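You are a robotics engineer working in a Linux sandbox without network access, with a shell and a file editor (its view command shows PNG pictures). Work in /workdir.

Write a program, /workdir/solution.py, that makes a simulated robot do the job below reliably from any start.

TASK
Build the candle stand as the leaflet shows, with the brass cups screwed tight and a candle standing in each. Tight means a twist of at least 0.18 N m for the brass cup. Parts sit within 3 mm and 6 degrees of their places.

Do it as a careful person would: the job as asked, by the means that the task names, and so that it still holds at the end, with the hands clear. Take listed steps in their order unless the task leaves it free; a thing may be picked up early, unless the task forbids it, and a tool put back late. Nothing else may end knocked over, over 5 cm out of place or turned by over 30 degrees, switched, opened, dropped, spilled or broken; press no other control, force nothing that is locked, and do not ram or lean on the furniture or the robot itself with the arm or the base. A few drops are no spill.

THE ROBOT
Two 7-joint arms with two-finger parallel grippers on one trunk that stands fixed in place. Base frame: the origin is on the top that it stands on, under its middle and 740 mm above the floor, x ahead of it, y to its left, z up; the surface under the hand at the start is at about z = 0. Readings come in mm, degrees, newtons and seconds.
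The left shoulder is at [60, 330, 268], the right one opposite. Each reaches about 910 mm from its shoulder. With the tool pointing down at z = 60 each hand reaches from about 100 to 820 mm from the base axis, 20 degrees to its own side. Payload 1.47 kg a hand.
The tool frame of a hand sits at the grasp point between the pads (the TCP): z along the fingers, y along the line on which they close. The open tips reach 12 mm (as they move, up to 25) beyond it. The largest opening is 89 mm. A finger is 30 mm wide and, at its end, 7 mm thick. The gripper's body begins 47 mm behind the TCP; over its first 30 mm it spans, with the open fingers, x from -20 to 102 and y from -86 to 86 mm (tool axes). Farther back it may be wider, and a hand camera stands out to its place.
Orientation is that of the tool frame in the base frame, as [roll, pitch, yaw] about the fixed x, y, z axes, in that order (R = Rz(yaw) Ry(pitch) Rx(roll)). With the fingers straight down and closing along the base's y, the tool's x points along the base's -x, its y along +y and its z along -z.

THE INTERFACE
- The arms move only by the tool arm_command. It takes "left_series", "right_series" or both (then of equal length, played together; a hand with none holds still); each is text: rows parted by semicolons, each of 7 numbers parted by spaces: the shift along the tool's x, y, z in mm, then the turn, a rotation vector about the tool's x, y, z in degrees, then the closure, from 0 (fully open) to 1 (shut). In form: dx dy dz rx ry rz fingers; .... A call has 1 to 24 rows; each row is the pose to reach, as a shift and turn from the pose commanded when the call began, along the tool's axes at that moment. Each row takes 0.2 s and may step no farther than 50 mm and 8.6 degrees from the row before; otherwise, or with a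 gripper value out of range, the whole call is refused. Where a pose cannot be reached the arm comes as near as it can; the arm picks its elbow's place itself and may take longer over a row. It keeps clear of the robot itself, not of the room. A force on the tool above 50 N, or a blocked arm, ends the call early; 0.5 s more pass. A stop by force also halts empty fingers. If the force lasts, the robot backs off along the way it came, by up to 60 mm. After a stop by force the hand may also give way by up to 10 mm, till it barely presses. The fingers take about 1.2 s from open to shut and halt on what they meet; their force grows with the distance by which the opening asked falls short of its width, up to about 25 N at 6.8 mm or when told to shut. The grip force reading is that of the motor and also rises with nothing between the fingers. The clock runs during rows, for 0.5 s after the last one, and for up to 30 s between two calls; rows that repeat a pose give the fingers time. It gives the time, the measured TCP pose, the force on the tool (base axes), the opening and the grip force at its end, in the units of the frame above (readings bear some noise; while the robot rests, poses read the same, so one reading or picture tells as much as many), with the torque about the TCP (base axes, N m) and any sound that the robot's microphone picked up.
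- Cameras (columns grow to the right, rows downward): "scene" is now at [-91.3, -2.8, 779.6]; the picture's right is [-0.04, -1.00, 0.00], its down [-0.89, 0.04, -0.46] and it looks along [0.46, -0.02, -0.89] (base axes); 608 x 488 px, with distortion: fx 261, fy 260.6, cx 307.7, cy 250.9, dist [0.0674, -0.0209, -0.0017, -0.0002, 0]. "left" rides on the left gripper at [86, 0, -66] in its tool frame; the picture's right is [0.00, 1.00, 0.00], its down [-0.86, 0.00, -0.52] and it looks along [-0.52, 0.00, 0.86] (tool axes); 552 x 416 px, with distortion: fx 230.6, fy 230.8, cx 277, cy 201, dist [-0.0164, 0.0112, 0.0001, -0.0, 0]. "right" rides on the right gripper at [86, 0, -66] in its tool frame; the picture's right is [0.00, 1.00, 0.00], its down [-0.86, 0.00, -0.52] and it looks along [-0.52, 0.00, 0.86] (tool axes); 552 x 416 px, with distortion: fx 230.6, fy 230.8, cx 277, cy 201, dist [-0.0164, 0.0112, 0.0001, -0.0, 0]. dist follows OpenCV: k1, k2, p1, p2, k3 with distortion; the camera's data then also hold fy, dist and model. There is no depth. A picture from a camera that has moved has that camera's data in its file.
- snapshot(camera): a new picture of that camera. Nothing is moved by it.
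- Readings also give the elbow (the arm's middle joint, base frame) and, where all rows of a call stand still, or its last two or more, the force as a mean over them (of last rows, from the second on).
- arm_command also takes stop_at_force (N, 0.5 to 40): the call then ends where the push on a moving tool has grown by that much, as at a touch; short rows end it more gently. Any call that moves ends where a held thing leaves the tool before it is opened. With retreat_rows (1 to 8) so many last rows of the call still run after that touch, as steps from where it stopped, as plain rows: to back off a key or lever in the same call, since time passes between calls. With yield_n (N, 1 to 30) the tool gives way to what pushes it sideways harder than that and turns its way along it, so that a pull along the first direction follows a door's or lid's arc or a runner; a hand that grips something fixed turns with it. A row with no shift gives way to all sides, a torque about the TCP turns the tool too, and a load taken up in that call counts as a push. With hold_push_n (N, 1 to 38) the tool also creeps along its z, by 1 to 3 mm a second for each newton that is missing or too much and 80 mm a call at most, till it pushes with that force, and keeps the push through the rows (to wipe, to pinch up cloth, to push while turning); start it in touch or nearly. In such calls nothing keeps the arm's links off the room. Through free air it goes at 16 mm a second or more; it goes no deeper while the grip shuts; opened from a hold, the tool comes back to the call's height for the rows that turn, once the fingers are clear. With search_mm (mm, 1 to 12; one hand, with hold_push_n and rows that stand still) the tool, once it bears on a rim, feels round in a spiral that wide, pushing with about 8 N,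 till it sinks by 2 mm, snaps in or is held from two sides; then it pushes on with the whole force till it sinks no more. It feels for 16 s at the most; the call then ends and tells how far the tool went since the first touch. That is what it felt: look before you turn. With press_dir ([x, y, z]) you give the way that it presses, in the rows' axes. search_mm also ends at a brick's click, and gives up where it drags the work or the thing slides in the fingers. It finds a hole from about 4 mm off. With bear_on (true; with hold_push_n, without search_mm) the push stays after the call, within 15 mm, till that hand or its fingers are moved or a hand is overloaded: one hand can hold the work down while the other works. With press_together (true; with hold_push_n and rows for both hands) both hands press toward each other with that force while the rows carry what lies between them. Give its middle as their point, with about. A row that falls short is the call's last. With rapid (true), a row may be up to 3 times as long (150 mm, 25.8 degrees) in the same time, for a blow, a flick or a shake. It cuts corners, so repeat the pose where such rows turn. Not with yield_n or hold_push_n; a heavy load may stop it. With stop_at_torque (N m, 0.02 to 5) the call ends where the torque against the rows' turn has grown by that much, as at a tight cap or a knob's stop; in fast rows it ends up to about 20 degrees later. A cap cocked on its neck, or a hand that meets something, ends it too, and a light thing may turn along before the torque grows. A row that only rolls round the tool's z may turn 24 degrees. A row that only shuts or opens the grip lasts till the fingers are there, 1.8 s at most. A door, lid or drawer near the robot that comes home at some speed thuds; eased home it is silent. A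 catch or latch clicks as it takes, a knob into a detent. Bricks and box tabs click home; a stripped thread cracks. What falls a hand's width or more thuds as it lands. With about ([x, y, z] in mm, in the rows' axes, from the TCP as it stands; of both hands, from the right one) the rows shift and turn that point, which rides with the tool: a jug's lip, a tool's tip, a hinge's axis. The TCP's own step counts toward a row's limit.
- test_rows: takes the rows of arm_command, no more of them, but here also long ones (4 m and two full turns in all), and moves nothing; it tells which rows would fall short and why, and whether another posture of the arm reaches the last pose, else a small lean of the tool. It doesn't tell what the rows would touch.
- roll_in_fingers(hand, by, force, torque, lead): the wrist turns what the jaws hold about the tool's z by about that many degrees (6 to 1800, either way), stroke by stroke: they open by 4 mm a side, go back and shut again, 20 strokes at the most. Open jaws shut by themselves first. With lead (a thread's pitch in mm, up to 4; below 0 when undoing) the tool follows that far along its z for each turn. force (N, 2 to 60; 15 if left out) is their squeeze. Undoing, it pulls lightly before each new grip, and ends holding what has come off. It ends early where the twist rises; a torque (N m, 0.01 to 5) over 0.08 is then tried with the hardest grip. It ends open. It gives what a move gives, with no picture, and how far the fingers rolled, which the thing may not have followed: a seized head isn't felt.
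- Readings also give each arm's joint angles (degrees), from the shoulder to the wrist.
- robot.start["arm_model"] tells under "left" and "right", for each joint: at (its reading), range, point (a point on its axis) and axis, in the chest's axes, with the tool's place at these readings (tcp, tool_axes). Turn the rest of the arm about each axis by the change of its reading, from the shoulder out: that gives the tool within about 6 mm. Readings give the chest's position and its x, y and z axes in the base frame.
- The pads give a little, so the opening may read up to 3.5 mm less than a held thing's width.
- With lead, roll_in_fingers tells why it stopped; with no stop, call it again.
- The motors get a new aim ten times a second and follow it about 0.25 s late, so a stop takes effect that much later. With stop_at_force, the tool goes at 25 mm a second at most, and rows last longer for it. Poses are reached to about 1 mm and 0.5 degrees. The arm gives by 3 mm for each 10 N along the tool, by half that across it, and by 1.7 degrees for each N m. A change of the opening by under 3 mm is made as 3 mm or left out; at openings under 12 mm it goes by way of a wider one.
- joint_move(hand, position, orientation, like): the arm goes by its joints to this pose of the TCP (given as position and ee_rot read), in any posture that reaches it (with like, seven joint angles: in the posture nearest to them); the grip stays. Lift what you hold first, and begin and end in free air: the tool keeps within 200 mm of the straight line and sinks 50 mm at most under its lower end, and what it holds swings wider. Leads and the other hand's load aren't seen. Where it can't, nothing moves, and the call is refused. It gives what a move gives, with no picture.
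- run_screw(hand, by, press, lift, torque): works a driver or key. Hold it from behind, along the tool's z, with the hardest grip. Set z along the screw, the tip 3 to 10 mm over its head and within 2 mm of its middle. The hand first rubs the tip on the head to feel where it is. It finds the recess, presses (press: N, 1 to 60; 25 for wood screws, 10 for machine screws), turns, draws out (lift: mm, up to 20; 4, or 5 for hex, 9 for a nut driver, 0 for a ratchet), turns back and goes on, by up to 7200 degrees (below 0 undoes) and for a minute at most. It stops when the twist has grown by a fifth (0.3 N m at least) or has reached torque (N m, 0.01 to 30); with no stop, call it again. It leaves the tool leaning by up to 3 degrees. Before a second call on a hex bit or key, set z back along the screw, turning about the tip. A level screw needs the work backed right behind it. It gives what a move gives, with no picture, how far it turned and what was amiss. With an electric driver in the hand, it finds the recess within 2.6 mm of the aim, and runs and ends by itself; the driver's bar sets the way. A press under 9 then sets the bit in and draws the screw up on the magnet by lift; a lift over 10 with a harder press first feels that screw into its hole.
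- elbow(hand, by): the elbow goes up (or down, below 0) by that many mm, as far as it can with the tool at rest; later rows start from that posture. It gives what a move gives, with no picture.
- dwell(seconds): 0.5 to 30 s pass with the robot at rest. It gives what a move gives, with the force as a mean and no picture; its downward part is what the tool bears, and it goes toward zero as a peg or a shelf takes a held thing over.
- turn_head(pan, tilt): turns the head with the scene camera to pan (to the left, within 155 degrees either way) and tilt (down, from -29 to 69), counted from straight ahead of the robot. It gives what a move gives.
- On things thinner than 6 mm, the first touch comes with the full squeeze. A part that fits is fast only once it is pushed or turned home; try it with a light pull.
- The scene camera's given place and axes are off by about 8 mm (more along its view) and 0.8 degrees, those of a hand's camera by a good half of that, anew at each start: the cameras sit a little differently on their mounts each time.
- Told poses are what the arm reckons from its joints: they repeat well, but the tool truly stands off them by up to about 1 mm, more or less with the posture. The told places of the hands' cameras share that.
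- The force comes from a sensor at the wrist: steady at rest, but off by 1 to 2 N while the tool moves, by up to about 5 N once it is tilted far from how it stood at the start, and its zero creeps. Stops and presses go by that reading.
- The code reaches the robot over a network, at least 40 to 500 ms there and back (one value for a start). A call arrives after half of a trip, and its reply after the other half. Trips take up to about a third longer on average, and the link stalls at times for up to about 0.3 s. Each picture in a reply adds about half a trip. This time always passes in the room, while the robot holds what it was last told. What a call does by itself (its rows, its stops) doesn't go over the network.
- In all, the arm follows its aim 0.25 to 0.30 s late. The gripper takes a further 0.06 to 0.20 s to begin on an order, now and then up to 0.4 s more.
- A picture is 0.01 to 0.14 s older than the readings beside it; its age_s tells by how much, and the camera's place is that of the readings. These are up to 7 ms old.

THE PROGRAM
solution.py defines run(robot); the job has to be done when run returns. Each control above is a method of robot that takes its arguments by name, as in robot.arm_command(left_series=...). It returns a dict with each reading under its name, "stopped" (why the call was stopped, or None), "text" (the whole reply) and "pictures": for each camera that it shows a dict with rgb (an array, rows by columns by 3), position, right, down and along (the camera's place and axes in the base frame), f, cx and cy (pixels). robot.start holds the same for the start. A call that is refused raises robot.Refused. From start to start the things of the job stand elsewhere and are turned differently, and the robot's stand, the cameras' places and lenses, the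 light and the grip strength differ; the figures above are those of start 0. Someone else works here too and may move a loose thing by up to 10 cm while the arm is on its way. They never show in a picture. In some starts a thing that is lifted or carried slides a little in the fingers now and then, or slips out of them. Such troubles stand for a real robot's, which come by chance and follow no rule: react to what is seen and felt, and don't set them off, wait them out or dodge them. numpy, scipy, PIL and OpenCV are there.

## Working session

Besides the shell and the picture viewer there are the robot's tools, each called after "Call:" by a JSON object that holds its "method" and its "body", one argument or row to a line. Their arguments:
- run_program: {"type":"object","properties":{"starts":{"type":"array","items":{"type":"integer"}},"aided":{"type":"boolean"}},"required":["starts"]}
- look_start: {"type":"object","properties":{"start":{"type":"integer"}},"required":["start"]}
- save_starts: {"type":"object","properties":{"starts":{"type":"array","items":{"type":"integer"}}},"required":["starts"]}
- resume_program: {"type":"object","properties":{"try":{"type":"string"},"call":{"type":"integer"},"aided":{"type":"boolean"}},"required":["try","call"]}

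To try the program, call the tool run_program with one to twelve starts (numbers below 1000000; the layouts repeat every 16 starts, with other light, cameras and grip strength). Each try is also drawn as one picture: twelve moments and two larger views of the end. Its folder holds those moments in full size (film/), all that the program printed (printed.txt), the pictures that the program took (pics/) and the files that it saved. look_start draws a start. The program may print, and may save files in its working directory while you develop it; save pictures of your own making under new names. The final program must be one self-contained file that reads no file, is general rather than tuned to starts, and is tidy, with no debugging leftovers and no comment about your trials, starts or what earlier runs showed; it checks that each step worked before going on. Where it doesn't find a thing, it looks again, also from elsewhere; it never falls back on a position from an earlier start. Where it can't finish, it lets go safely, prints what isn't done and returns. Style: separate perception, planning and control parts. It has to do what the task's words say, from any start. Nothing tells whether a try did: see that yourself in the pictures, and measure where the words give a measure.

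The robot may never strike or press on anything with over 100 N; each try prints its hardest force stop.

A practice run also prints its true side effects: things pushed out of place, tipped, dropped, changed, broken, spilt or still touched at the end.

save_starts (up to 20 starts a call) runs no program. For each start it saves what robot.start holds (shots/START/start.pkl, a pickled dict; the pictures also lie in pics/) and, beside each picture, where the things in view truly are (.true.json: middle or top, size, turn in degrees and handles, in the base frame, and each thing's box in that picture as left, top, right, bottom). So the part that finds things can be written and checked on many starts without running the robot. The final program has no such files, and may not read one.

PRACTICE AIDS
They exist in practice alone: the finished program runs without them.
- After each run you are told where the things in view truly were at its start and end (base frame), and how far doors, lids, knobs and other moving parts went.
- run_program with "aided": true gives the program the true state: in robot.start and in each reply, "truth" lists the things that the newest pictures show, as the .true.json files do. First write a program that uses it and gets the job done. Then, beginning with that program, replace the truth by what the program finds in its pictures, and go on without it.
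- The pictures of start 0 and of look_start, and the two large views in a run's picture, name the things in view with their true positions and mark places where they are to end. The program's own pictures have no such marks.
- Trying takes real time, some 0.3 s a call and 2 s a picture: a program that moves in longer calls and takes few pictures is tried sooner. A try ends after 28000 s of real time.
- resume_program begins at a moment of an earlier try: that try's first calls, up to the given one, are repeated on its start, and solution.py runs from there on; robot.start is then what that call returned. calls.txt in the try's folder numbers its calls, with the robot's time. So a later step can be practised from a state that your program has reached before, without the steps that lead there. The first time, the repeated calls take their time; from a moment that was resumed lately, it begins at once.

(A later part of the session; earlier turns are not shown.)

```bash
cd /workdir; sed -n 160,292p src/e_plan.py; cat src/f_control.py
```

```text
        return R @ self.tool.p + shift, R @ self.tool.R, np.stack(points, 1), np.stack(axes, 1)

    def follow(self, q, p, R, rounds=5, elbow_up=False):
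        """The postures that the least joint motion from q leads to at these poses, and which of them are valid."""
        for _ in range(rounds):
            at, facing, points, axes = self.frames(q)
            miss = np.c_[(p - at) / 300, Rotation.from_matrix(R @ facing.transpose(0, 2, 1)).as_rotvec(),
                         -np.radians(q[:, 2]) * elbow_up]
            swivel = np.tile(np.eye(7)[:, 2:3] * elbow_up, (len(q), 1, 1))
            gains = np.concatenate([np.cross(axes, at[:, None] - points) / 300, axes, swivel], 2)
            step = np.linalg.solve(gains @ gains.transpose(0, 2, 1) + 2e-4 * np.eye(7), gains @ miss[..., None])[..., 0]
            q = q + np.degrees(step * np.minimum(1, 0.6 / np.abs(step).max(1, keepdims=True).clip(1e-9)))
        if elbow_up:
            q[:, 6] = (q[:, 6] + 180) % 360 - 180
        spare = np.array([8, 6, 8, 5, 8, 8, 12])
        within = ((q > self.limits[:, 0] + spare) & (q < self.limits[:, 1] - spare)).all(1)
        return q, within & (np.abs(miss).max(1) < 4e-3) & (q[:, 3] > 36)

    def reach(self, p, R):
        """The postures with the elbow up that reach these poses, and which of them are valid."""
        wrist = p - 200 * R[:, :, 2] - self.points[0]
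        q = np.tile([0.0, 0, 0, 115, 0, 70, 0], (len(p), 1))
        q[:, 0] = np.degrees(np.arctan2(wrist[:, 1], wrist[:, 0])) * self.axes[0, 2]
        _, facing, _, axes = self.frames(q)
        q[:, 6] = (Rotation.from_matrix(R @ facing.transpose(0, 2, 1)).as_rotvec(degrees=True) * axes[:, 6]).sum(1)
        return self.follow(q, p, R, rounds=14, elbow_up=True)

    def posture(self, pose):
        q, valid = self.reach(pose.p[None], pose.R[None])
        return q[0] if valid[0] else None

    def pose(self, q):
        p, R, _, _ = self.frames(q[None])
        return Pose(p[0], R[0])

    def balls(self, q, whole=False):
        """Spheres that cover the moving links, or the hand as well."""
        p, R, points, axes = self.frames(q)
        shoulder, upper, elbow, wrist, flange = (points[:, k] for k in (1, 2, 3, 4, 6))
        corner = wrist - axes[:, 4] * ((wrist - elbow) * axes[:, 4]).sum(1, keepdims=True)
        spheres = [(shoulder + (upper - shoulder) * 0.75, 65), (upper, 65), (elbow, 72), (corner, 58), (wrist, 60)]
        spheres += [(corner + (wrist - corner) * k, 52) for k in (0.2, 0.4, 0.6, 0.8)]
        spheres += [(flange - R[:, :, 2] * k, 48) for k in (30, 70, 110)]
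        if whole:
            spheres += [(p + R @ np.array(at, float), r) for at, r in (((0, 0, -15), 60), ((0, 0, -85), 80), ((85, 0, -85), 40))]
        return np.stack([np.c_[centre, np.full(len(q), radius)] for centre, radius in spheres], 1)

    def gap(self, q, obstacles, opening, load=None):
        """For each posture, the distance from the obstacles of the arm, its hand and a load (spheres in tool axes)."""
        p, R, _, _ = self.frames(q)
        gap = np.minimum(obstacles.hand_gap(p, R, opening), obstacles.ball_gap(self.balls(q)))
        if load is None:
            return gap
        carried = np.dstack([p[:, None] + load[:, :3] @ R.transpose(0, 2, 1), np.tile(load[:, 3], (len(q), 1))])
        return np.minimum(gap, obstacles.ball_gap(carried))


def waypoints(arm, first, last, top):
    """Postures with the fingers down, round about the way between two places."""
    home = np.array([380, 0.4 * arm.points[0, 1], max(first[2], last[2], top + 110)])
    places = [place + shift for place in (first, last, (first + last) / 2, (first + home) / 2, (last + home) / 2, home)
              for shift in (0 * Z, 80 * Z, 160 * Z, 70 * X, -70 * X, 70 * Y, -70 * Y)]
    turns = [turn(Z * heading) @ DOWN for heading in range(0, 360, 40)]
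    q, valid = arm.reach(np.repeat(places, len(turns), 0), np.tile(turns, (len(places), 1, 1)))
    return q[valid]


def route(arm, start, goal, obstacles, opening, load=None, barred=()):
    """Postures, ending with the goal, between which the arm can swing freely; or None."""
    def free(a, b):
        if any(np.abs(a - x).max() < 5 and np.abs(b - y).max() < 5 for x, y in barred):
            return False
        q = np.linspace(a, b, int(np.abs(b - a).max() / 3) + 3)
        path, gap = arm.frames(q)[0], arm.gap(q, obstacles, opening, load)
        wide = np.linalg.norm(np.cross(path - path[0], unit(path[-1] - path[0])), axis=1).max() > 160
        sinks = path[:, 2].min() < min(path[0, 2], path[-1, 2]) - 35
        return not wide and not sinks and gap.min() > min(12, gap[0] - 2, gap[-1] - 2)

    if free(start, goal):
        return [goal]
    vias = waypoints(arm, arm.pose(start).p, arm.pose(goal).p, obstacles.top)
    postures = np.vstack([start, goal, vias[arm.gap(vias, obstacles, opening, load) > 12]])
    costs = 120 + cdist(postures, postures, 'minkowski', p=2, w=(4, 4, 2, 2, 1, 1, 0.3)) ** 1.15
    tried = np.zeros(costs.shape, bool)
    for _ in range(600):
        lengths, following = dijkstra(costs, indices=1, return_predecessors=True)
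        if np.isinf(lengths[0]):
            break
        way = [0]
        while way[-1] != 1:
            way.append(following[way[-1]])
        for i, j in itertools.pairwise(way):
            if not tried[i, j] and not free(postures[i], postures[j]):
                costs[i, j] = costs[j, i] = np.inf
                break
            tried[i, j] = True
        else:
            return list(postures[way[1:]])
    return None


@dataclass
class Dive:
    """A way down to a goal: from a hover at cruising height by way of a pose near the goal."""
    cost: float
    hover: Pose
    near: Pose
    goal: Pose
    posture: np.ndarray     # at the hover


def plan_dives(arm, goals, backs, obstacles, opening, hang, now, margin=2.0):
    """Rates the dives to some goals, which are approached from goal + back; None where there is no way.

    hang is how far the hand and its load reach below the TCP; now is the arm's present posture.
    """
    p, R = np.array([goal.p for goal in goals]), np.array([goal.R for goal in goals])
    near = p + backs
    hover = np.c_[near[:, :2], np.maximum(near[:, 2] + 20, obstacles.top + 25 + hang)]
    q, valid = arm.reach(hover, R)
    postures, gap = q, arm.gap(q, obstacles, opening)
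    cost = np.abs(q[:, 6]) / 150 + np.abs(q - now).max(1) / 200 + np.abs(q[:, 4]) / 90
    for place in [hover + (near - hover) * k for k in (0.34, 0.67, 1)] + [near + (p - near) * k for k in (0.4, 0.7, 1)]:
        q, reached = arm.follow(q, place, R)
        valid &= reached
        gap = np.minimum(gap, arm.gap(q, obstacles, opening))
    cost += 4 * np.clip(1 - gap / 16, 0, 1) ** 2 + np.clip(q[:, 3] - 155, 0, 30) / 8 + np.clip(110 - q[:, 3], 0, 90) / 40
    cost += np.clip(15 - np.abs(q[:, 5]), 0, 15) / 10
    cost += np.clip(240 - np.linalg.norm((p - ARM_FEET[other_side(arm.side)])[:, :2], axis=1), 0, 100) / 6
    return [Dive(cost[k], Pose(hover[k], R[k]), Pose(near[k], R[k]), goals[k], postures[k])
            if valid[k] and gap[k] > margin else None for k in range(len(goals))]




# ======================================================================================
# Control
# ======================================================================================

class Setback(Exception):
    """A step did not work out, so the job has to look again."""

    def __init__(self, reason, survey=False):
        super().__init__(reason)
        self.survey = survey


class Link:
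    """The robot and its latest readings."""

    def __init__(self, robot):
        self.robot, self.readings = robot, robot.start

    def call(self, control, **arguments):
        """Runs a control; returns why it was stopped, or None."""
        self.readings = getattr(self.robot, control)(**arguments)
        log_call(self, control, arguments)  #DEV
        return self.readings['stopped']


class Hand:
    """The moves of one hand. Its aim is the pose last commanded, from which the rows of a call count."""

    def __init__(self, link, side):
        self.link, self.side = link, side
        self.aim, self.closure = self.pose, 0.0

    def reading(self, name):
        return np.array(self.link.readings[f'{self.side}_{name}'], float)

    @property
    def pose(self):
        return Pose(self.reading('position'), Rotation.from_euler('xyz', self.reading('ee_rot'), degrees=True).as_matrix())

    @property
    def posture(self):
        return self.reading('joint angles')

    @property
    def opening(self):
        return float(self.reading('width'))

    def snapshot(self):
        reply = self.link.robot.snapshot(camera=self.side)
        log_shot(self, reply)  #DEV
        return Shot(reply['pictures'][self.side], self.pose, self.opening)

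    def row_to(self, goal):
        return np.r_[self.aim.local(goal.p), turn_vector(self.aim.R.T @ goal.R)]

    def series(self, rows):
        text = '; '.join(' '.join(f'{value:.3f}' for value in (*row, self.closure)) for row in rows)
        return {f'{self.side}_series': text}

    def run(self, rows, **options):
        """Plays some rows; returns why they were stopped, or None."""
        stopped = self.link.call('arm_command', **self.series(rows), **options)
        self.aim = self.aim @ Pose().nudged(rows[-1])
        if stopped or 'yield_n' in options or np.linalg.norm(self.aim.p - self.pose.p) > 8:
            self.aim = self.pose
        return stopped

    def can_reach(self, poses):
        reply = self.link.robot.test_rows(**self.series([self.row_to(pose) for pose in poses]))
        log('test', reply['text'][:200])  #DEV
        return f'{self.side} hand would fall short' not in reply

    def glide(self, goal, step=28.0, **options):
        """Goes straight toward a goal; returns why it was stopped, or None."""
        whole = self.row_to(goal)
        count = int(max(np.linalg.norm(whole[:3]) / step, np.linalg.norm(whole[3:]) / 7)) + 1
        for left in range(count, 0, -24):
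            row = self.row_to(goal) / left
            stopped = self.run([row * k for k in range(1, min(left, 24) + 1)], **options)
            if stopped:
                return stopped
        return None

    def move(self, goal, **options):
        """Goes straight to a goal that nothing should keep it from."""
        stopped = self.glide(goal, **options)
        if stopped or np.linalg.norm(self.pose.p - goal.p) > 4:
            raise Setback(f'the {self.side} hand did not get through ({stopped})')

    def swing(self, pose, posture):
        """Goes to a pose by the joints."""
        angles = Rotation.from_matrix(pose.R).as_euler('xyz', degrees=True)
        stopped = self.link.call('joint_move', hand=self.side, position=pose.p.tolist(), orientation=angles.tolist(),
                                 like=posture.tolist())
        self.aim = pose
        if stopped or np.linalg.norm(self.pose.p - pose.p) > 6:
            self.aim = self.pose
            raise Setback(f'the {self.side} arm did not get through ({stopped})')

    def open_to(self, opening):
        self.closure = float(np.clip(1 - opening / FULL_OPENING, 0, 1))
        self.run([np.zeros(6)])

    def shut(self):
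        self.open_to(0.0)

    def stir(self, down, radius, rows):
        """Presses lightly down while the tool spirals out and back, so that a hole near by can take the part."""
        across, steps = swing(Z, -down), np.arange(1, rows + 1)
        reach = radius * np.minimum(1, steps / 3) * (steps < rows)
        shifts = np.c_[reach * np.cos(steps * np.pi / 4), reach * np.sin(steps * np.pi / 4), 0 * steps] @ across.T
        self.run(np.c_[shifts @ self.aim.R, np.zeros((rows, 3))], hold_push_n=3, yield_n=2,
                 press_dir=(down @ self.aim.R).tolist())

    def roll(self, angle, sink, **options):
        """Rolls about the tool's z and goes along it; returns how far it rolled and why it was stopped, or None."""
        before, count = self.aim, int(np.ceil(max(1, abs(angle) / STROKE_STEP, min(abs(angle) / 8, abs(sink) * 4))))
        stopped = self.run(np.outer(np.arange(1, count + 1) / count, (0, 0, sink, 0, 0, angle)), **options)
        if stopped:
            angle = np.sign(angle) * ((np.sign(angle) * turn_vector(before.R.T @ self.aim.R)[2] + 30) % 360 - 30)
        return angle, stopped

    def twist(self):
        """The torque with which the hand turns something about the tool's z."""
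        return -float(self.reading('torque') @ self.aim.axis)
```

```bash
cd /workdir; sed -n 1,290p src/g_job.py
```

```text
# ======================================================================================
# The job
# ======================================================================================

TIGHT = 0.24    # N m, the least twist that is taken as tight; the task asks for 0.18
FIRM = 0.30     # N m, the twist that is aimed for


@dataclass
class Load:
    """A part in a hand."""
    side: str
    kind: str
    grip: Pose
    width: float


class Job:
    def __init__(self, robot):
        self.link = Link(robot)
        self.hands = {side: Hand(self.link, side) for side in ('right', 'left')}
        self.arms = {side: Arm(side, robot.start) for side in self.hands}
        self.cameras = {side: Camera() for side in self.hands}
        self.world = World()
        self.load = None
        self.last_side = 'right'
        self.barred = {side: [] for side in self.hands}

    # ---- Getting about

    def obstacles(self, side, **but):
        idle = other_side(side)
        return obstacles_of(self.world, self.arms[idle].balls(self.hands[idle].posture[None], whole=True)[0], **but)

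    def carried(self, side):
        return self.load if self.load and self.load.side == side else None

    def load_balls(self, side):
        load = self.carried(side)
        return load and part_balls(load.kind, load.grip)

    def rise(self, side):
        """Takes a hand up to cruising height, at first by the way that leads out from between things."""
        hand, load = self.hands[side], self.carried(side)
        height = self.obstacles(side).top + 20 + (hang_of(load.kind) if load else 20)
        if hand.aim.p[2] < height - 30:
            out = way_in(hand.aim) + (off_body(load.kind, hand.aim.apply(load.grip.p)) if load else 0)
            if np.linalg.norm(out[:2]) > 3:
                hand.move(hand.aim.shifted(out))
        if hand.aim.p[2] < height - 5:
            hand.move(hand.aim.shifted(Z * (height - hand.aim.p[2])))

    def travel(self, side, pose, posture):
        """Swings an arm to a pose by a free way; tells whether there was one."""
        arm, hand, refused = self.arms[side], self.hands[side], []
        self.last_side = side
        while np.abs(hand.posture - posture).max() > 6 or np.linalg.norm(hand.aim.p - pose.p) > 0.1:
            way = route(arm, hand.posture, posture, self.obstacles(side), hand.opening, self.load_balls(side), refused)
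            if way is None or len(refused) > 2:
                return False
            try:
                for leg, q in enumerate(way, 1):
                    hand.swing(pose if leg == len(way) else arm.pose(q), q)
                break
            except self.link.robot.Refused as refusal:
                log('REFUSED', refusal, q)  #DEV
                refused.append((hand.posture, q))
        return True

    def rest_posture(self, side, rest):
        return self.arms[side].posture(hand_pose(side, *RESTS[rest]))

    def resting_arm(self, side, rest):
        return self.arms[side].balls(self.rest_posture(side, rest)[None], whole=True)[0]

    def rest(self, side, rest=0):
        if not self.travel(side, hand_pose(side, *RESTS[rest]), self.rest_posture(side, rest)):
            raise Setback(f'the {side} arm has no free way to its resting place')

    def go_to_first(self, side, dives):
        """Goes to the hover of the first of these dives that the arm can make."""
        for dive in dives[:5]:
            if self.travel(side, dive.hover, dive.posture) and self.hands[side].can_reach([dive.near, dive.goal]):
                return dive
        return None

    # ---- Looking

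    def snapshot(self, side):
        shot, load = self.hands[side].snapshot(), self.carried(side)
        if load:
            shot.load = clouds_of(load.kind, shot.tool @ load.grip)
        return shot

    def look(self, side, subject=None):
        return self.cameras[side].develop(self.snapshot(side), subject)

    def look_round(self, lookouts):
        """Pictures from each hand at these lookouts, raised where something is in the way."""
        shots = {side: [] for side in self.hands}
        order = sorted(self.hands, key=lambda side: np.linalg.norm(self.hands[side].pose.p - ARM_FEET[side]))
        self.rest(order[0])
        for side in reversed(order):
            arm, hand, obstacles = self.arms[side], self.hands[side], self.obstacles(side)
            for lookout in lookouts:
                for lift in (0, 60, 120):
                    pose = hand_pose(side, *lookout).shifted(Z * lift)
                    posture = arm.posture(pose)
                    if (posture is not None and arm.gap(posture[None], obstacles, hand.opening, self.load_balls(side))[0] > 15
                            and self.travel(side, pose, posture)):
                        shots[side].append(self.snapshot(side))
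                        break
            self.rest(side)
        return shots

    def survey(self):
        """Finds everything on the table anew; looks from further places if something is missing."""
        world, shots = self.world, {side: [] for side in self.hands}
        for side, hand in self.hands.items():
            if hand.closure > 0 and not self.carried(side):
                hand.open_to(FULL_OPENING)
        for lookouts in (LOOKOUTS, OTHER_LOOKOUTS):
            for side, taken in self.look_round(lookouts).items():
                shots[side] += taken
            if world.room is None and not self.learn_room(shots):
                continue
            views = [self.cameras[side].develop(shot) for side in shots for shot in shots[side]]
            if world.find_stand(views):
                if not self.load:
                    world.rider = world.height_on_rod(views, world.next_seat)
                world.find_loose(views)
                log_world(world)  #DEV
                if not world.missing():
                    return
        if world.stand is None:
            raise Setback('the stand was not found', survey=True)

    def learn_room(self, shots):
        """Calibrates the cameras and finds the board and the walls; tells whether that worked."""
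        def views():
            return [self.cameras[side].develop(shot) for side in shots for shot in shots[side]]

        for side, camera in self.cameras.items():
            camera.balance(shots[side])
        board = find_board(views())
        if board is None or not all([camera.calibrate(shots[side], board) for side, camera in self.cameras.items()]):
            return False
        log('mounts', *[c.mount for c in self.cameras.values()])  #DEV
        self.world.board = find_board(views())
        self.world.room = find_room(views(), self.world.board)
        return True

    def check_load(self):
        """Makes sure that the part is still in the fingers."""
        load = self.load
        if abs(self.hands[load.side].opening - load.width) > 0.45 * load.width:
            self.hold(None)
            raise Setback(f'the {load.kind} slipped out of the fingers')

    def look_at_load(self):
        """Finds how the part lies in the fingers; returns the view of what is behind it."""
        load, hand = self.load, self.hands[self.load.side]
        self.check_load()
        view = self.cameras[load.side].develop(hand.snapshot(), hand.pose.p)
        grip, quality = find_held(view, hand.pose, load.kind, load.grip)
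        log('held', load.kind, grip.p, grip.p - load.grip.p, 'pitch %.1f/%.1f q %.2f' % (pitch_of(load.grip), pitch_of(grip), quality), 'at', hand.pose.apply(grip.p), 'w', hand.opening, load.width)  #DEV
        if quality > 0.45:
            load.grip = grip
        return view.without(clouds_of(load.kind, hand.pose @ load.grip))

    def look_at_part(self, side, part, goal, reach):
        """Checks that a part and its surroundings are as planned for; returns the dive, made to fit."""
        world, hand, before = self.world, self.hands[side], part.pose
        view = self.look(side, part.pose.p)
        there = world.refit(view, part, reach)
        if not there:
            world.forget(part)
        world.notice(view.without(ROBOT_CLOUDS))
        if not there:
            raise Setback(f'the {part.kind} is not where it was')
        if angle_between(part.pose.axis, before.axis) > 15:
            raise Setback(f'the {part.kind} does not lie as it seemed to')
        goal = off_ground(world.ground, part.pose @ before.inverse() @ goal, hand.opening - 18)
        dive, = plan_dives(self.arms[side], [goal], way_to(part.kind, goal), self.obstacles(side, but_part=part),
                           hand.opening, hang_of(part.kind), hand.posture, margin=0.0)
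        if dive is None:
            raise Setback(f'something is in the way of the {part.kind}')
        return dive

    def check_stand(self, views, rod):
        if not self.world.track_stand(views, rod):
            raise Setback('the stand is not where it was', survey=True)

    def look_at_rod(self, side, seat):
        """Finds whether a part is on the rod of this seat, and how high."""
        world = self.world
        view = self.look(side, world.seat_pose(seat).p)
        self.check_stand([view], seat.rod)
        world.rider = world.height_on_rod([view], seat)

    # ---- Fetching

    def hold(self, load):
        self.load, self.world.in_hand = load, load is not None

    def choose_fetch(self, seat):
        world = self.world
        for rest in range(len(RESTS)):
            plans = []
            for side, arm in self.arms.items():
                plans += [plan_fetch(arm, world, part, seat, self.resting_arm(other_side(side), rest), rest,
                                     self.hands[side].posture, self.barred[side])
                          for part in world.loose if part.kind == seat.kind]
            if any(plans):
                return min(filter(None, plans), key=lambda plan: plan.cost + 3 * (1 - plan.part.quality))
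        self.barred = {side: [] for side in self.hands}
        raise Setback(f'no {seat.kind} was found that a hand can take', survey=True)

    def take(self, fetch):
        """Picks a loose part up and lifts it."""
        side, part, grasp, hand = fetch.side, fetch.part, fetch.grasp, self.hands[fetch.side]
        log('FETCH', part.kind, part.pose.p, 'tilt %.0f' % part.pose.tilt, side, 'cost %.1f lean %.0f pitch %.0f' % (fetch.cost, angle_between(grasp.tool.axis, -Z), pitch_of(grasp.grip)), grasp.grip.p, fetch.direct)  #DEV
        self.rest(other_side(side), fetch.rest)
        if not self.go_to_first(side, [fetch.dive]):
            self.barred[side].append(grasp.tool)
            raise Setback(f'the {side} hand cannot get at the {part.kind} that way')
        hand.open_to(grasp.opening)
        dive = self.look_at_part(side, part, grasp.tool, 15)
        hand.move(dive.near)
        dive = self.look_at_part(side, part, dive.goal, 6)
        try:
            if np.linalg.norm(dive.near.p - hand.aim.p) > 2:
                hand.move(dive.near)
            hand.move(dive.goal, step=5, stop_at_force=6)
            hand.shut()
            if abs(hand.opening - grasp.width + 1) > 3.5:
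                hand.open_to(grasp.opening)
                raise Setback(f'the fingers did not close properly on the {part.kind}')
        except Setback:
            self.barred[side].append(grasp.tool)
            self.world.forget(part)
            raise
        self.world.loose.remove(part)
        self.hold(Load(side, part.kind, gripped(hand.pose, part, grasp.grip), hand.opening))
        aside = off_body(part.kind, part.pose.p)
        hand.move(dive.near.shifted(aside), step=14)
        hand.move(dive.hover.shifted(aside))
        self.check_load()

    def set_down(self):
        """Puts the part in the hand down on a free place of the board."""
        load, world = self.load, self.world
        side, hand = load.side, self.hands[load.side]
        self.look_at_load()
        self.rise(side)
        dive = self.go_to_first(side, plan_set_down(self.arms[side], world, load.kind, load.grip, load.width,
                                                    self.obstacles(side), hand.posture))
        if dive is None:
            raise Setback(f'there is no place to put the {load.kind} down')
        hand.move(dive.near, step=5, stop_at_force=6)
        self.check_load()
        hand.glide(dive.goal.shifted(Z * -0.5), step=3, stop_at_force=4)
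        part = hand.pose @ load.grip
        hand.open_to(load.width + 16)
        self.hold(None)
        R = swing(Z, part.axis) if part.tilt > 15 else np.eye(3)
        world.loose.append(Sighting(load.kind, world.board.resting(SHAPES[load.kind], part.p, R), 0.9))
        hand.move(dive.near, step=14)
        hand.move(dive.hover)

    def carry_to(self, seat):
        """Brings a part over its seat, by way of the board if it cannot be taken with a fitting grip."""
        for _ in range(4):
            if not self.load:
                self.take(self.choose_fetch(seat))
            load, side = self.load, self.load.side
            dives = plan_seating(self.arms[side], self.world, seat, load.grip, load.width,
                                 self.obstacles(side, but_rod=seat.rod), self.hands[side].posture)
            if self.go_to_first(side, dives):
                return
            self.set_down()
        raise Setback(f'no grip was found with which to seat the {seat.kind}')

    # ---- Seating

    def depth_on(self, seat):
        """How far the part in the hand is down on its rod or in its cup; below 0 while it is above."""
        home = self.world.seat_pose(seat)
```

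```bash
cd /workdir; sed -n 290,570p src/g_job.py
```

```text
        home = self.world.seat_pose(seat)
        return seat.entry - float((self.hands[self.load.side].pose.apply(self.load.grip.p) - home.p) @ home.axis)

    def tool_at(self, seat, depth):
        """The pose in which the hand holds its part in line with a seat, at this depth."""
        home = self.world.seat_pose(seat)
        return aligned(self.hands[self.load.side].aim, self.load.grip, home.apply(Z * (seat.entry - depth)), home.axis)

    def sight(self, seat, views):
        """Measures the part in the hand and its rod in one more picture; the way down was planned for its grip."""
        planned = self.load.grip
        views.append(self.look_at_load())
        self.check_stand(views[-2:], seat.rod)
        if angle_between(self.load.grip.axis, planned.axis) > 10 or not can_seat(seat.kind, self.load.grip):
            raise Setback(f'the {seat.kind} has turned in the fingers')

    def is_on(self, seat):
        """Whether a picture shows that the part in the hand went onto its rod or into its cup, and not past it."""
        load, grip = self.load, self.load.grip
        self.check_stand([self.look_at_load()], seat.rod)
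        off = self.world.seat_pose(seat).local(self.hands[load.side].pose.apply(load.grip.p))[:2]
        log('off', off)  #DEV
        load.grip = grip if seat.kind == 'candle' else load.grip
        return np.linalg.norm(off) < 8

    def engage(self, seat):
        """Gets the part started on its rod or in its cup, feeling for the way in if it catches.

        The camera is least sure along its own heading, so the later attempts aim a little to either side of that.
        """
        load, hand, views = self.load, self.hands[self.load.side], []
        self.sight(seat, views)
        for aside in (0, 0, 2.5, -2.5):
            hand.move(self.tool_at(seat, -LOOK_GAP))
            self.sight(seat, views)
            load.grip = load.grip.shifted(np.cross(Y, load.grip.axis) * aside)
            if not hand.glide(self.tool_at(seat, -3), step=5, stop_at_force=3):
                hand.glide(self.tool_at(seat, seat.started + 2), step=1, stop_at_force=3)
            for radius, rows in ((1.2, 12), (2.3, 14)):
                if self.depth_on(seat) < seat.started:
                    log('caught at %.1f' % self.depth_on(seat))  #DEV
                    hand.stir(-self.world.stand.axis, radius, rows)
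            depth = self.depth_on(seat)
            log('engage %.1f' % depth)  #DEV
            if depth >= seat.started and self.is_on(seat) and (seat.kind == 'cup' or self.lower(seat)):
                return
            self.check_load()
            if depth < seat.started and not -1.5 < depth < 2.5:
                load.grip = touched(load.grip, self.world.stand.axis @ hand.pose.R, depth)
            hand.move(hand.aim.shifted(self.world.stand.axis * (self.depth_on(seat) + 6)), step=6)
            views = []
        self.set_down()
        raise Setback(f'the {seat} did not go on')

    def lower(self, seat):
        """Slides the part down as far as the hand can go with it; tells whether it is far enough on to be let go."""
        load, hand, down = self.load, self.hands[self.load.side], -self.world.stand.axis
        goal, bead = seat.entry - release_height(seat, load.grip, load.width), seat.kind in BEADS
        for force in (4, 4, 7, 7):
            stopped = hand.glide(hand.aim.shifted(down * (goal - self.depth_on(seat))), step=4 if bead else 2,
                                 stop_at_force=force, yield_n=2)
            rest = goal - self.depth_on(seat)
            log('lower: rest %.1f of %.1f' % (rest, goal), bool(stopped))  #DEV
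            if rest < 10:
                return True
            if stopped:
                hand.stir(down, 0.7, 6)
        return self.depth_on(seat) > 20

    def regrip(self, seat):
        """Takes hold of the part that is on its rod but not yet home."""
        world, hold = self.world, HOLDS[seat.kind][0]
        grip = pad_grips(hold, 0.0)[0][1].inverse()
        plans = [(dive.cost, side, dive) for side, arm in self.arms.items()
                 for dive in plan_seating(arm, world, seat, grip, hold.width,
                                          obstacles_of(world, self.resting_arm(other_side(side), 0), but_rod=seat.rod),
                                          self.hands[side].posture)[:3]]
        for _, side, dive in sorted(plans, key=lambda plan: plan[0]):
            self.rest(other_side(side))
            if self.go_to_first(side, [dive]):
                break
        else:
            raise Setback(f'no hand can get at the {seat}')
        hand = self.hands[side]
        hand.open_to(hold.width + 18)
        self.look_at_rod(side, seat)
        if world.rider is None:
            raise Setback(f'there is no {seat}')
        home = world.seat_pose(seat)
        height = max(world.rider + 2, release_height(seat, grip, hold.width))
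        hand.move(aligned(hand.aim, grip, home.apply(Z * (seat.entry + LOOK_GAP)), home.axis))
        hand.move(aligned(hand.aim, grip, home.apply(Z * height), home.axis), step=5, stop_at_force=6)
        hand.shut()
        if abs(hand.opening - hold.width + 1) > 4:
            raise Setback(f'the fingers did not close properly on the {seat}')
        self.hold(Load(side, seat.kind, grip.shifted(Z * (height - world.rider)), hand.opening))
        world.rider = None

    def screw(self, side, seat):
        """Runs the cup in the hand down its thread, stroke by stroke, and tightens it."""
        hand, wide = self.hands[side], HOLDS['cup'][0].width + 9
        back, forth = plan_stroke(self.arms[side], hand.posture, self.obstacles(side, but_rod=seat.rod), wide)
        if back + forth < 60:
            raise Setback('there is no room to turn the cup')
        level, at, snug = hand.aim.p - hand.aim.axis * 1.5, 0.0, False
        hand.run([np.r_[Z * 1.0, 0, 0, 0]])
        for _ in range(int(2500 / (back + forth)) + 2):
            if forth - at > 5:
                angle, snug = hand.roll(forth - at, THREAD_PITCH * (forth - at) / 360, stop_at_torque=0.1)
                at += angle
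            log('stroke at %.0f' % at, 'z %.1f' % hand.pose.p[2], hand.reading('ft_force'), hand.reading('torque'), hand.opening, hand.posture.round(), snug and snug[:70])  #DEV
            hand.open_to(wide)
            start = float(np.clip(at, -back, forth - 60)) if snug else -back
            hand.roll(start - at, (level - hand.aim.p) @ hand.aim.axis)
            at, zero = start, hand.twist()
            hand.shut()
            if snug:
                angle, twist = self.tighten(hand, zero)
                at += angle
                if twist >= TIGHT:
                    return
        raise Setback('the cup does not come tight')

    @staticmethod
    def tighten(hand, zero):
        """Turns a snug cup on in small steps, pressing the stand down; returns the angle and the greatest twist."""
        angle, most, spare = hand.roll(2, 4.0)[0], 0.0, 4
        while True:
            most = max(most, hand.twist() - zero)
            spare -= most >= TIGHT
            log('tighten %.0f %.3f' % (angle, hand.twist() - zero), hand.reading('ft_force'), 'lag %.1f' % turn_vector(hand.pose.R.T @ hand.aim.R)[2])  #DEV
            if most >= FIRM or spare == 0 or angle > 42:
                return angle, most
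            angle += hand.roll(3 if most < 0.2 else 2, 0.15)[0]

    def mount(self, seat):
        """Puts a part in its place on the stand and checks that it is there."""
        world = self.world
        if not self.load and world.rider is None:
            self.level_stand()
        if world.rider is not None and abs(world.rider) < seat.tolerance and seat.kind != 'cup':
            return world.seat_next()
        if world.rider is None:
            self.carry_to(seat)
            self.engage(seat)
        else:
            self.regrip(seat)
            if seat.kind != 'cup':
                self.lower(seat)
        load, side, hand = self.load, self.load.side, self.hands[self.load.side]
        self.hold(None)
        world.rider = 0.0
        if seat.kind == 'cup':
            self.screw(side, seat)
        hand.open_to(load.width + 14)
        axis = world.stand.axis
        top = world.seat_pose(seat).apply(Z * (seat.entry + SHAPES[seat.kind].height / 2))
        hand.move(hand.aim.shifted(axis * max(0.0, (top - hand.aim.p) @ axis + 35)))
        self.look_at_rod(side, seat)
        if world.rider is None or abs(world.rider) >= seat.tolerance:
            raise Setback(f'the {seat} is not in its place')
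        log('SEATED', seat, '%.1f' % world.rider)  #DEV
        world.seat_next()
        self.rise(side)

    def level_stand(self):
        """If the stand hangs over the board's edge, lifts it by its middle rod and sets it flat on the board."""
        world = self.world
        if stands_firmly(world) or any(seat.rod == 1 and seat.head > 60 for seat in world.seated):
            return
        for place, side in itertools.product(level_places(world), sorted(self.hands, key=lambda side: -world.stand.p[1] * ARM_FEET[side][1])):
            hand = self.hands[side]
            dives = plan_stand_move(self.arms[side], world, place, self.obstacles(side, but_stand=True), hand.posture)
            if dives:
                self.rest(other_side(side))
            if dives and self.go_to_first(side, dives[:1]):
                break
        else:
            return
        log('LEVEL', world.stand.p, place.p, side)  #DEV
        grip = world.stand.inverse() @ dives[0].goal
        hand.open_to(36)
        self.check_stand([self.look(side)], 1)
        hand.move(world.stand @ grip.shifted(Z * APPROACH))
        hand.move(world.stand @ grip, step=5, stop_at_force=6)
        hand.shut()
        held = Pose([*world.stand.p[:2], place.p[2] + 16], swing(world.stand.axis, Z) @ world.stand.R)
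        try:
            if not 4 < hand.opening < 10:
                raise Setback('the fingers did not close on the middle rod', survey=True)
            hand.move(held @ grip, step=4)
            hand.move((place @ grip).shifted(Z * 16), step=8)
        finally:
            hand.glide(hand.aim.shifted(Z * -24), step=2.5, stop_at_force=9)
            world.stand = Pose([*(hand.pose @ grip.inverse()).p[:2], place.p[2]], place.R)
            hand.open_to(36)
        hand.move(hand.aim.shifted(Z * 110))
        view = self.look(side)
        self.check_stand([view], 1)

    # ---- The whole

    def recover(self, setback):
        """Raises the hand and brings the picture of the table up to date."""
        world, side = self.world, self.last_side
        hand = self.hands[side]
        if self.load and hand.opening < 0.55 * self.load.width:
            self.hold(None)
        if not self.load and hand.closure == 1:
            hand.open_to(max(hand.opening + 14, 50))
        self.rise(side)
        if world.stand and world.missing() and not setback.survey:
            view = self.look(side)
            if not self.load:
                world.rider = world.height_on_rod([view], world.next_seat)
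            world.notice(view)
        if setback.survey or world.stand is None or world.missing():
            self.survey()

    def persist(self, step, *arguments, tries=14):
        """Runs a step until it works; tells whether it did."""
        setback = None
        for _ in range(tries):
            try:
                if setback:
                    self.recover(setback)
                step(*arguments)
                return True
            except Setback as trouble:
                log('SETBACK', trouble)  #DEV
                setback = trouble
            except self.link.robot.Refused as refusal:
                log('SETBACK', 'refused', refusal)  #DEV
                setback = Setback(f'a move was refused ({refusal})')
        print(f'Giving up: {setback}.')
        return False

    def build(self):
        if self.persist(self.survey, tries=2):
            while self.world.next_seat and self.persist(self.mount, self.world.next_seat):
                pass

    def let_go(self):
        """Puts down what is still held, on the spot if need be, and takes the hands clear."""
        if self.load:
            side, hand = self.load.side, self.hands[self.load.side]
            try:
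                self.set_down()
            except Setback:
                hand.glide(hand.aim.shifted(Z * (BOARD_TOP - hand.aim.p[2])), step=5, stop_at_force=4)
                self.hold(None)
        for side in sorted(self.hands, key=lambda side: side != self.last_side):
            hand = self.hands[side]
            try:
                if hand.closure == 1:
                    hand.open_to(hand.opening + 14)
                self.rise(side)
                self.rest(side)
            except Setback as trouble:
                print(f'Not done: clearing the hands, as {trouble}.')

    def report(self):
        for seat in self.world.seats:
            if seat not in self.world.seated:
                print(f'Not done: the {seat}.')


def run(robot):
    job = Job(robot)
    log_begin(job)  #DEV
    job.build()
    job.let_go()
    job.report()
    log_end(job)  #DEV
```

Call:
{"method": "run_program", "body": {
  "starts": [43,18,21,35],
  "aided": true
}}

```text
start 43: the program ran to its end; ended at 258 s after 439 calls; force stops 0; side effects: none; picture: runs/015_start43/film.png
truly, at the start (base frame, mm): candle stand base middle [324.0, -166.0, 83.0], turned 79.0 degrees; pine knob middle [457.0, 35.0, 26.0], turned 116.0 degrees; white ball middle [475.0, -90.0, 27.0], turned -83.0 degrees; pine knob middle [429.0, 201.0, 26.0], turned 131.0 degrees; grey disc middle [131.0, -137.0, 10.0], turned 9.0 degrees; white ball middle [419.0, -371.0, 27.0], turned -19.0 degrees; grey disc middle [161.0, 28.0, 10.0], turned 50.0 degrees; pine knob middle [82.0, 119.0, 17.0], turned -28.0 degrees; white ball middle [176.0, -340.0, 19.0], turned 138.0 degrees; red candle middle [507.0, -254.0, 68.0], turned -90.0 degrees; red candle middle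 [507.0, -314.0, 68.0], turned -90.0 degrees; red candle middle [507.0, -374.0, 68.0], turned -90.0 degrees; brass cup middle [406.0, 108.0, 27.0], turned 12.0 degrees; brass cup middle [546.0, 55.0, 27.0], turned -69.0 degrees; brass cup middle [526.0, -167.0, 27.0], turned -173.0 degrees; candle stand work board middle [387.0, -24.0, 15.0], turned -90.0 degrees
truly, at the end (base frame, mm): candle stand base middle [324.0, -166.0, 83.0], turned 79.0 degrees; pine knob middle [457.0, 35.0, 26.0], turned 116.0 degrees; white ball middle [475.0, -90.0, 27.0], turned -83.0 degrees; pine knob middle [429.0, 201.0, 26.0], turned 131.0 degrees; grey disc middle [131.0, -137.0, 10.0], turned 9.0 degrees; white ball middle [419.0, -371.0, 27.0], turned -19.0 degrees; grey disc middle [161.0, 28.0, 10.0], turned 50.0 degrees; pine knob middle [82.0, 119.0, 17.0], turned -28.0 degrees; white ball middle [176.0, -340.0, 19.0], turned 138.0 degrees; red candle middle [507.0, -254.0, 68.0], turned -90.0 degrees; red candle middle [507.0, -314.0, 68.0], turned -90.0 degrees; red candle middle [507.0, -374.0, 68.0], turned -90.0 degrees; brass cup middle [406.0, 108.0, 27.0], turned 12.0 degrees; brass cup middle [546.0, 55.0, 27.0], turned -69.0 degrees; brass cup middle [526.0, -167.0, 27.0], turned -173.0 degrees
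372

start 18: the program ran to its end; ended at 352 s after 436 calls; force stops 0; side effects: none; picture: runs/015_start18/film.png
truly, at the start (base frame, mm): candle stand base middle [302.0, -74.0, 83.0], turned -90.0 degrees; pine knob middle [396.0, 72.0, 26.0], turned 129.0 degrees; white ball middle [543.0, -94.0, 27.0], turned -160.0 degrees; pine knob middle [376.0, 189.0, 26.0], turned -16.0 degrees; grey disc middle [200.0, -61.0, 15.0], turned -112.0 degrees; white ball middle [352.0, -410.0, 27.0], turned 30.0 degrees; grey disc middle [304.0, 304.0, 19.0], turned -115.0 degrees; pine knob middle [248.0, 158.0, 26.0], turned -179.0 degrees; white ball middle [95.0, -244.0, 18.0], turned -172.0 degrees; red candle middle [507.0, -304.0, 68.0], turned -90.0 degrees; red candle middle [507.0, -364.0, 68.0], turned -90.0 degrees; red candle middle [507.0, -424.0, 68.0], turned -90.0 degrees; brass cup middle [504.0, -256.0, 27.0], turned 73.0 degrees; brass cup middle [510.0, 63.0, 27.0], turned 64.0 degrees; brass cup middle [434.0, -59.0, 27.0], turned 28.0 degrees; candle stand work board middle [387.0, -74.0, 15.0], turned -90.0 degrees
truly, at the end (base frame, mm): candle stand base middle [302.0, -74.0, 83.0], turned -90.0 degrees; pine knob middle [396.0, 72.0, 26.0], turned 129.0 degrees; white ball middle [543.0, -94.0, 27.0], turned -160.0 degrees; pine knob middle [376.0, 189.0, 26.0], turned -16.0 degrees; grey disc middle [200.0, -61.0, 15.0], turned -112.0 degrees; white ball middle [352.0, -410.0, 27.0], turned 30.0 degrees; grey disc middle [304.0, 304.0, 19.0], turned -115.0 degrees; pine knob middle [248.0, 158.0, 26.0], turned -179.0 degrees; white ball middle [95.0, -244.0, 18.0], turned -172.0 degrees; red candle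 middle [507.0, -304.0, 68.0], turned -90.0 degrees; red candle middle [507.0, -364.0, 68.0], turned -90.0 degrees; red candle middle [507.0, -424.0, 68.0], turned -90.0 degrees; brass cup middle [504.0, -256.0, 27.0], turned 73.0 degrees; brass cup middle [510.0, 63.0, 27.0], turned 64.0 degrees; brass cup middle [434.0, -59.0, 27.0], turned 28.0 degrees
367

start 21: the program ran to its end; ended at 196 s after 422 calls; force stops 0; side effects: none; picture: runs/015_start21/film.png
truly, at the start (base frame, mm): candle stand base middle [238.0, -5.0, 83.0], turned 112.0 degrees; pine knob middle [463.0, 176.0, 26.0], turned 7.0 degrees; white ball middle [458.0, -23.0, 27.0], turned 157.0 degrees; pine knob middle [419.0, 277.0, 26.0], turned -102.0 degrees; grey disc middle [249.0, -292.0, 19.0], turned 61.0 degrees; white ball middle [552.0, -458.0, 27.0], turned 72.0 degrees; grey disc middle [144.0, 210.0, 10.0], turned -8.0 degrees; pine knob middle [199.0, 319.0, 21.0], turned 65.0 degrees; white ball middle [263.0, -417.0, 27.0], turned 162.0 degrees; red candle middle [507.0, -254.0, 68.0], turned -90.0 degrees; red candle middle [507.0, -314.0, 68.0], turned -90.0 degrees; red candle middle [507.0, -374.0, 68.0], turned -90.0 degrees; brass cup middle [526.0, -170.0, 27.0], turned -134.0 degrees; brass cup middle [482.0, 50.0, 27.0], turned -139.0 degrees; brass cup middle [530.0, -18.0, 27.0], turned -159.0 degrees; candle stand work board middle [387.0, -24.0, 15.0], turned -90.0 degrees
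truly, at the end (base frame, mm): candle stand base middle [238.0, -5.0, 83.0], turned 112.0 degrees; pine knob middle [463.0, 176.0, 26.0], turned 7.0 degrees; white ball middle [458.0, -23.0, 27.0], turned 157.0 degrees; pine knob middle [419.0, 277.0, 26.0], turned -102.0 degrees; grey disc middle [249.0, -292.0, 19.0], turned 61.0 degrees; white ball middle [552.0, -458.0, 27.0], turned 72.0 degrees; grey disc middle [144.0, 210.0, 10.0], turned -8.0 degrees; pine knob middle [199.0, 319.0, 21.0], turned 65.0 degrees; white ball middle [263.0, -417.0, 27.0], turned 162.0 degrees; red candle middle [507.0, -254.0, 68.0], turned -90.0 degrees; red candle middle [507.0, -314.0, 68.0], turned -90.0 degrees; red candle middle [507.0, -374.0, 68.0], turned -90.0 degrees; brass cup middle [526.0, -170.0, 27.0], turned -134.0 degrees; brass cup middle [482.0, 50.0, 27.0], turned -139.0 degrees; brass cup middle [530.0, -18.0, 27.0], turned -159.0 degrees
372

start 35: the program ran to its end; ended at 318 s after 411 calls; force stops 0; side effects: none; picture: runs/015_start35/film.png
truly, at the start (base frame, mm): candle stand base middle [305.0, -105.0, 83.0], turned -7.0 degrees; pine knob middle [349.0, 187.0, 26.0], turned -61.0 degrees; white ball middle [473.0, -203.0, 27.0], turned 13.0 degrees; pine knob middle [375.0, 292.0, 26.0], turned 51.0 degrees; grey disc middle [205.0, -354.0, 17.0], turned 61.0 degrees; white ball middle [419.0, -403.0, 27.0], turned 9.0 degrees; grey disc middle [204.0, 47.0, 16.0], turned -61.0 degrees; pine knob middle [100.0, 43.0, 17.0], turned 153.0 degrees; white ball middle [303.0, -370.0, 27.0], turned -163.0 degrees; red candle middle [507.0, -254.0, 68.0], turned -90.0 degrees; red candle middle [507.0, -314.0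, 68.0], turned -90.0 degrees; red candle middle [507.0, -374.0, 68.0], turned -90.0 degrees; brass cup middle [487.0, 115.0, 27.0], turned -167.0 degrees; brass cup middle [377.0, -212.0, 27.0], turned -111.0 degrees; brass cup middle [507.0, -84.0, 27.0], turned -128.0 degrees; candle stand work board middle [387.0, -24.0, 15.0], turned -90.0 degrees
truly, at the end (base frame, mm): candle stand base middle [305.0, -105.0, 83.0], turned -7.0 degrees; pine knob middle [349.0, 187.0, 26.0], turned -61.0 degrees; white ball middle [473.0, -203.0, 27.0], turned 13.0 degrees; pine knob middle [375.0, 292.0, 26.0], turned 51.0 degrees; grey disc middle [205.0, -354.0, 17.0], turned 61.0 degrees; white ball middle [419.0, -403.0, 27.0], turned 9.0 degrees; grey disc middle [204.0, 47.0, 16.0], turned -61.0 degrees; pine knob middle [100.0, 43.0, 17.0], turned 153.0 degrees; white ball middle [303.0, -370.0, 27.0], turned -163.0 degrees; red candle middle [507.0, -254.0, 68.0], turned -90.0 degrees; red candle middle [507.0, -314.0, 68.0], turned -90.0 degrees; red candle middle [507.0, -374.0, 68.0], turned -90.0 degrees; brass cup middle [487.0, 115.0, 27.0], turned -167.0 degrees; brass cup middle [377.0, -212.0, 27.0], turned -111.0 degrees; brass cup middle [507.0, -84.0, 27.0], turned -128.0 degrees
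352
```

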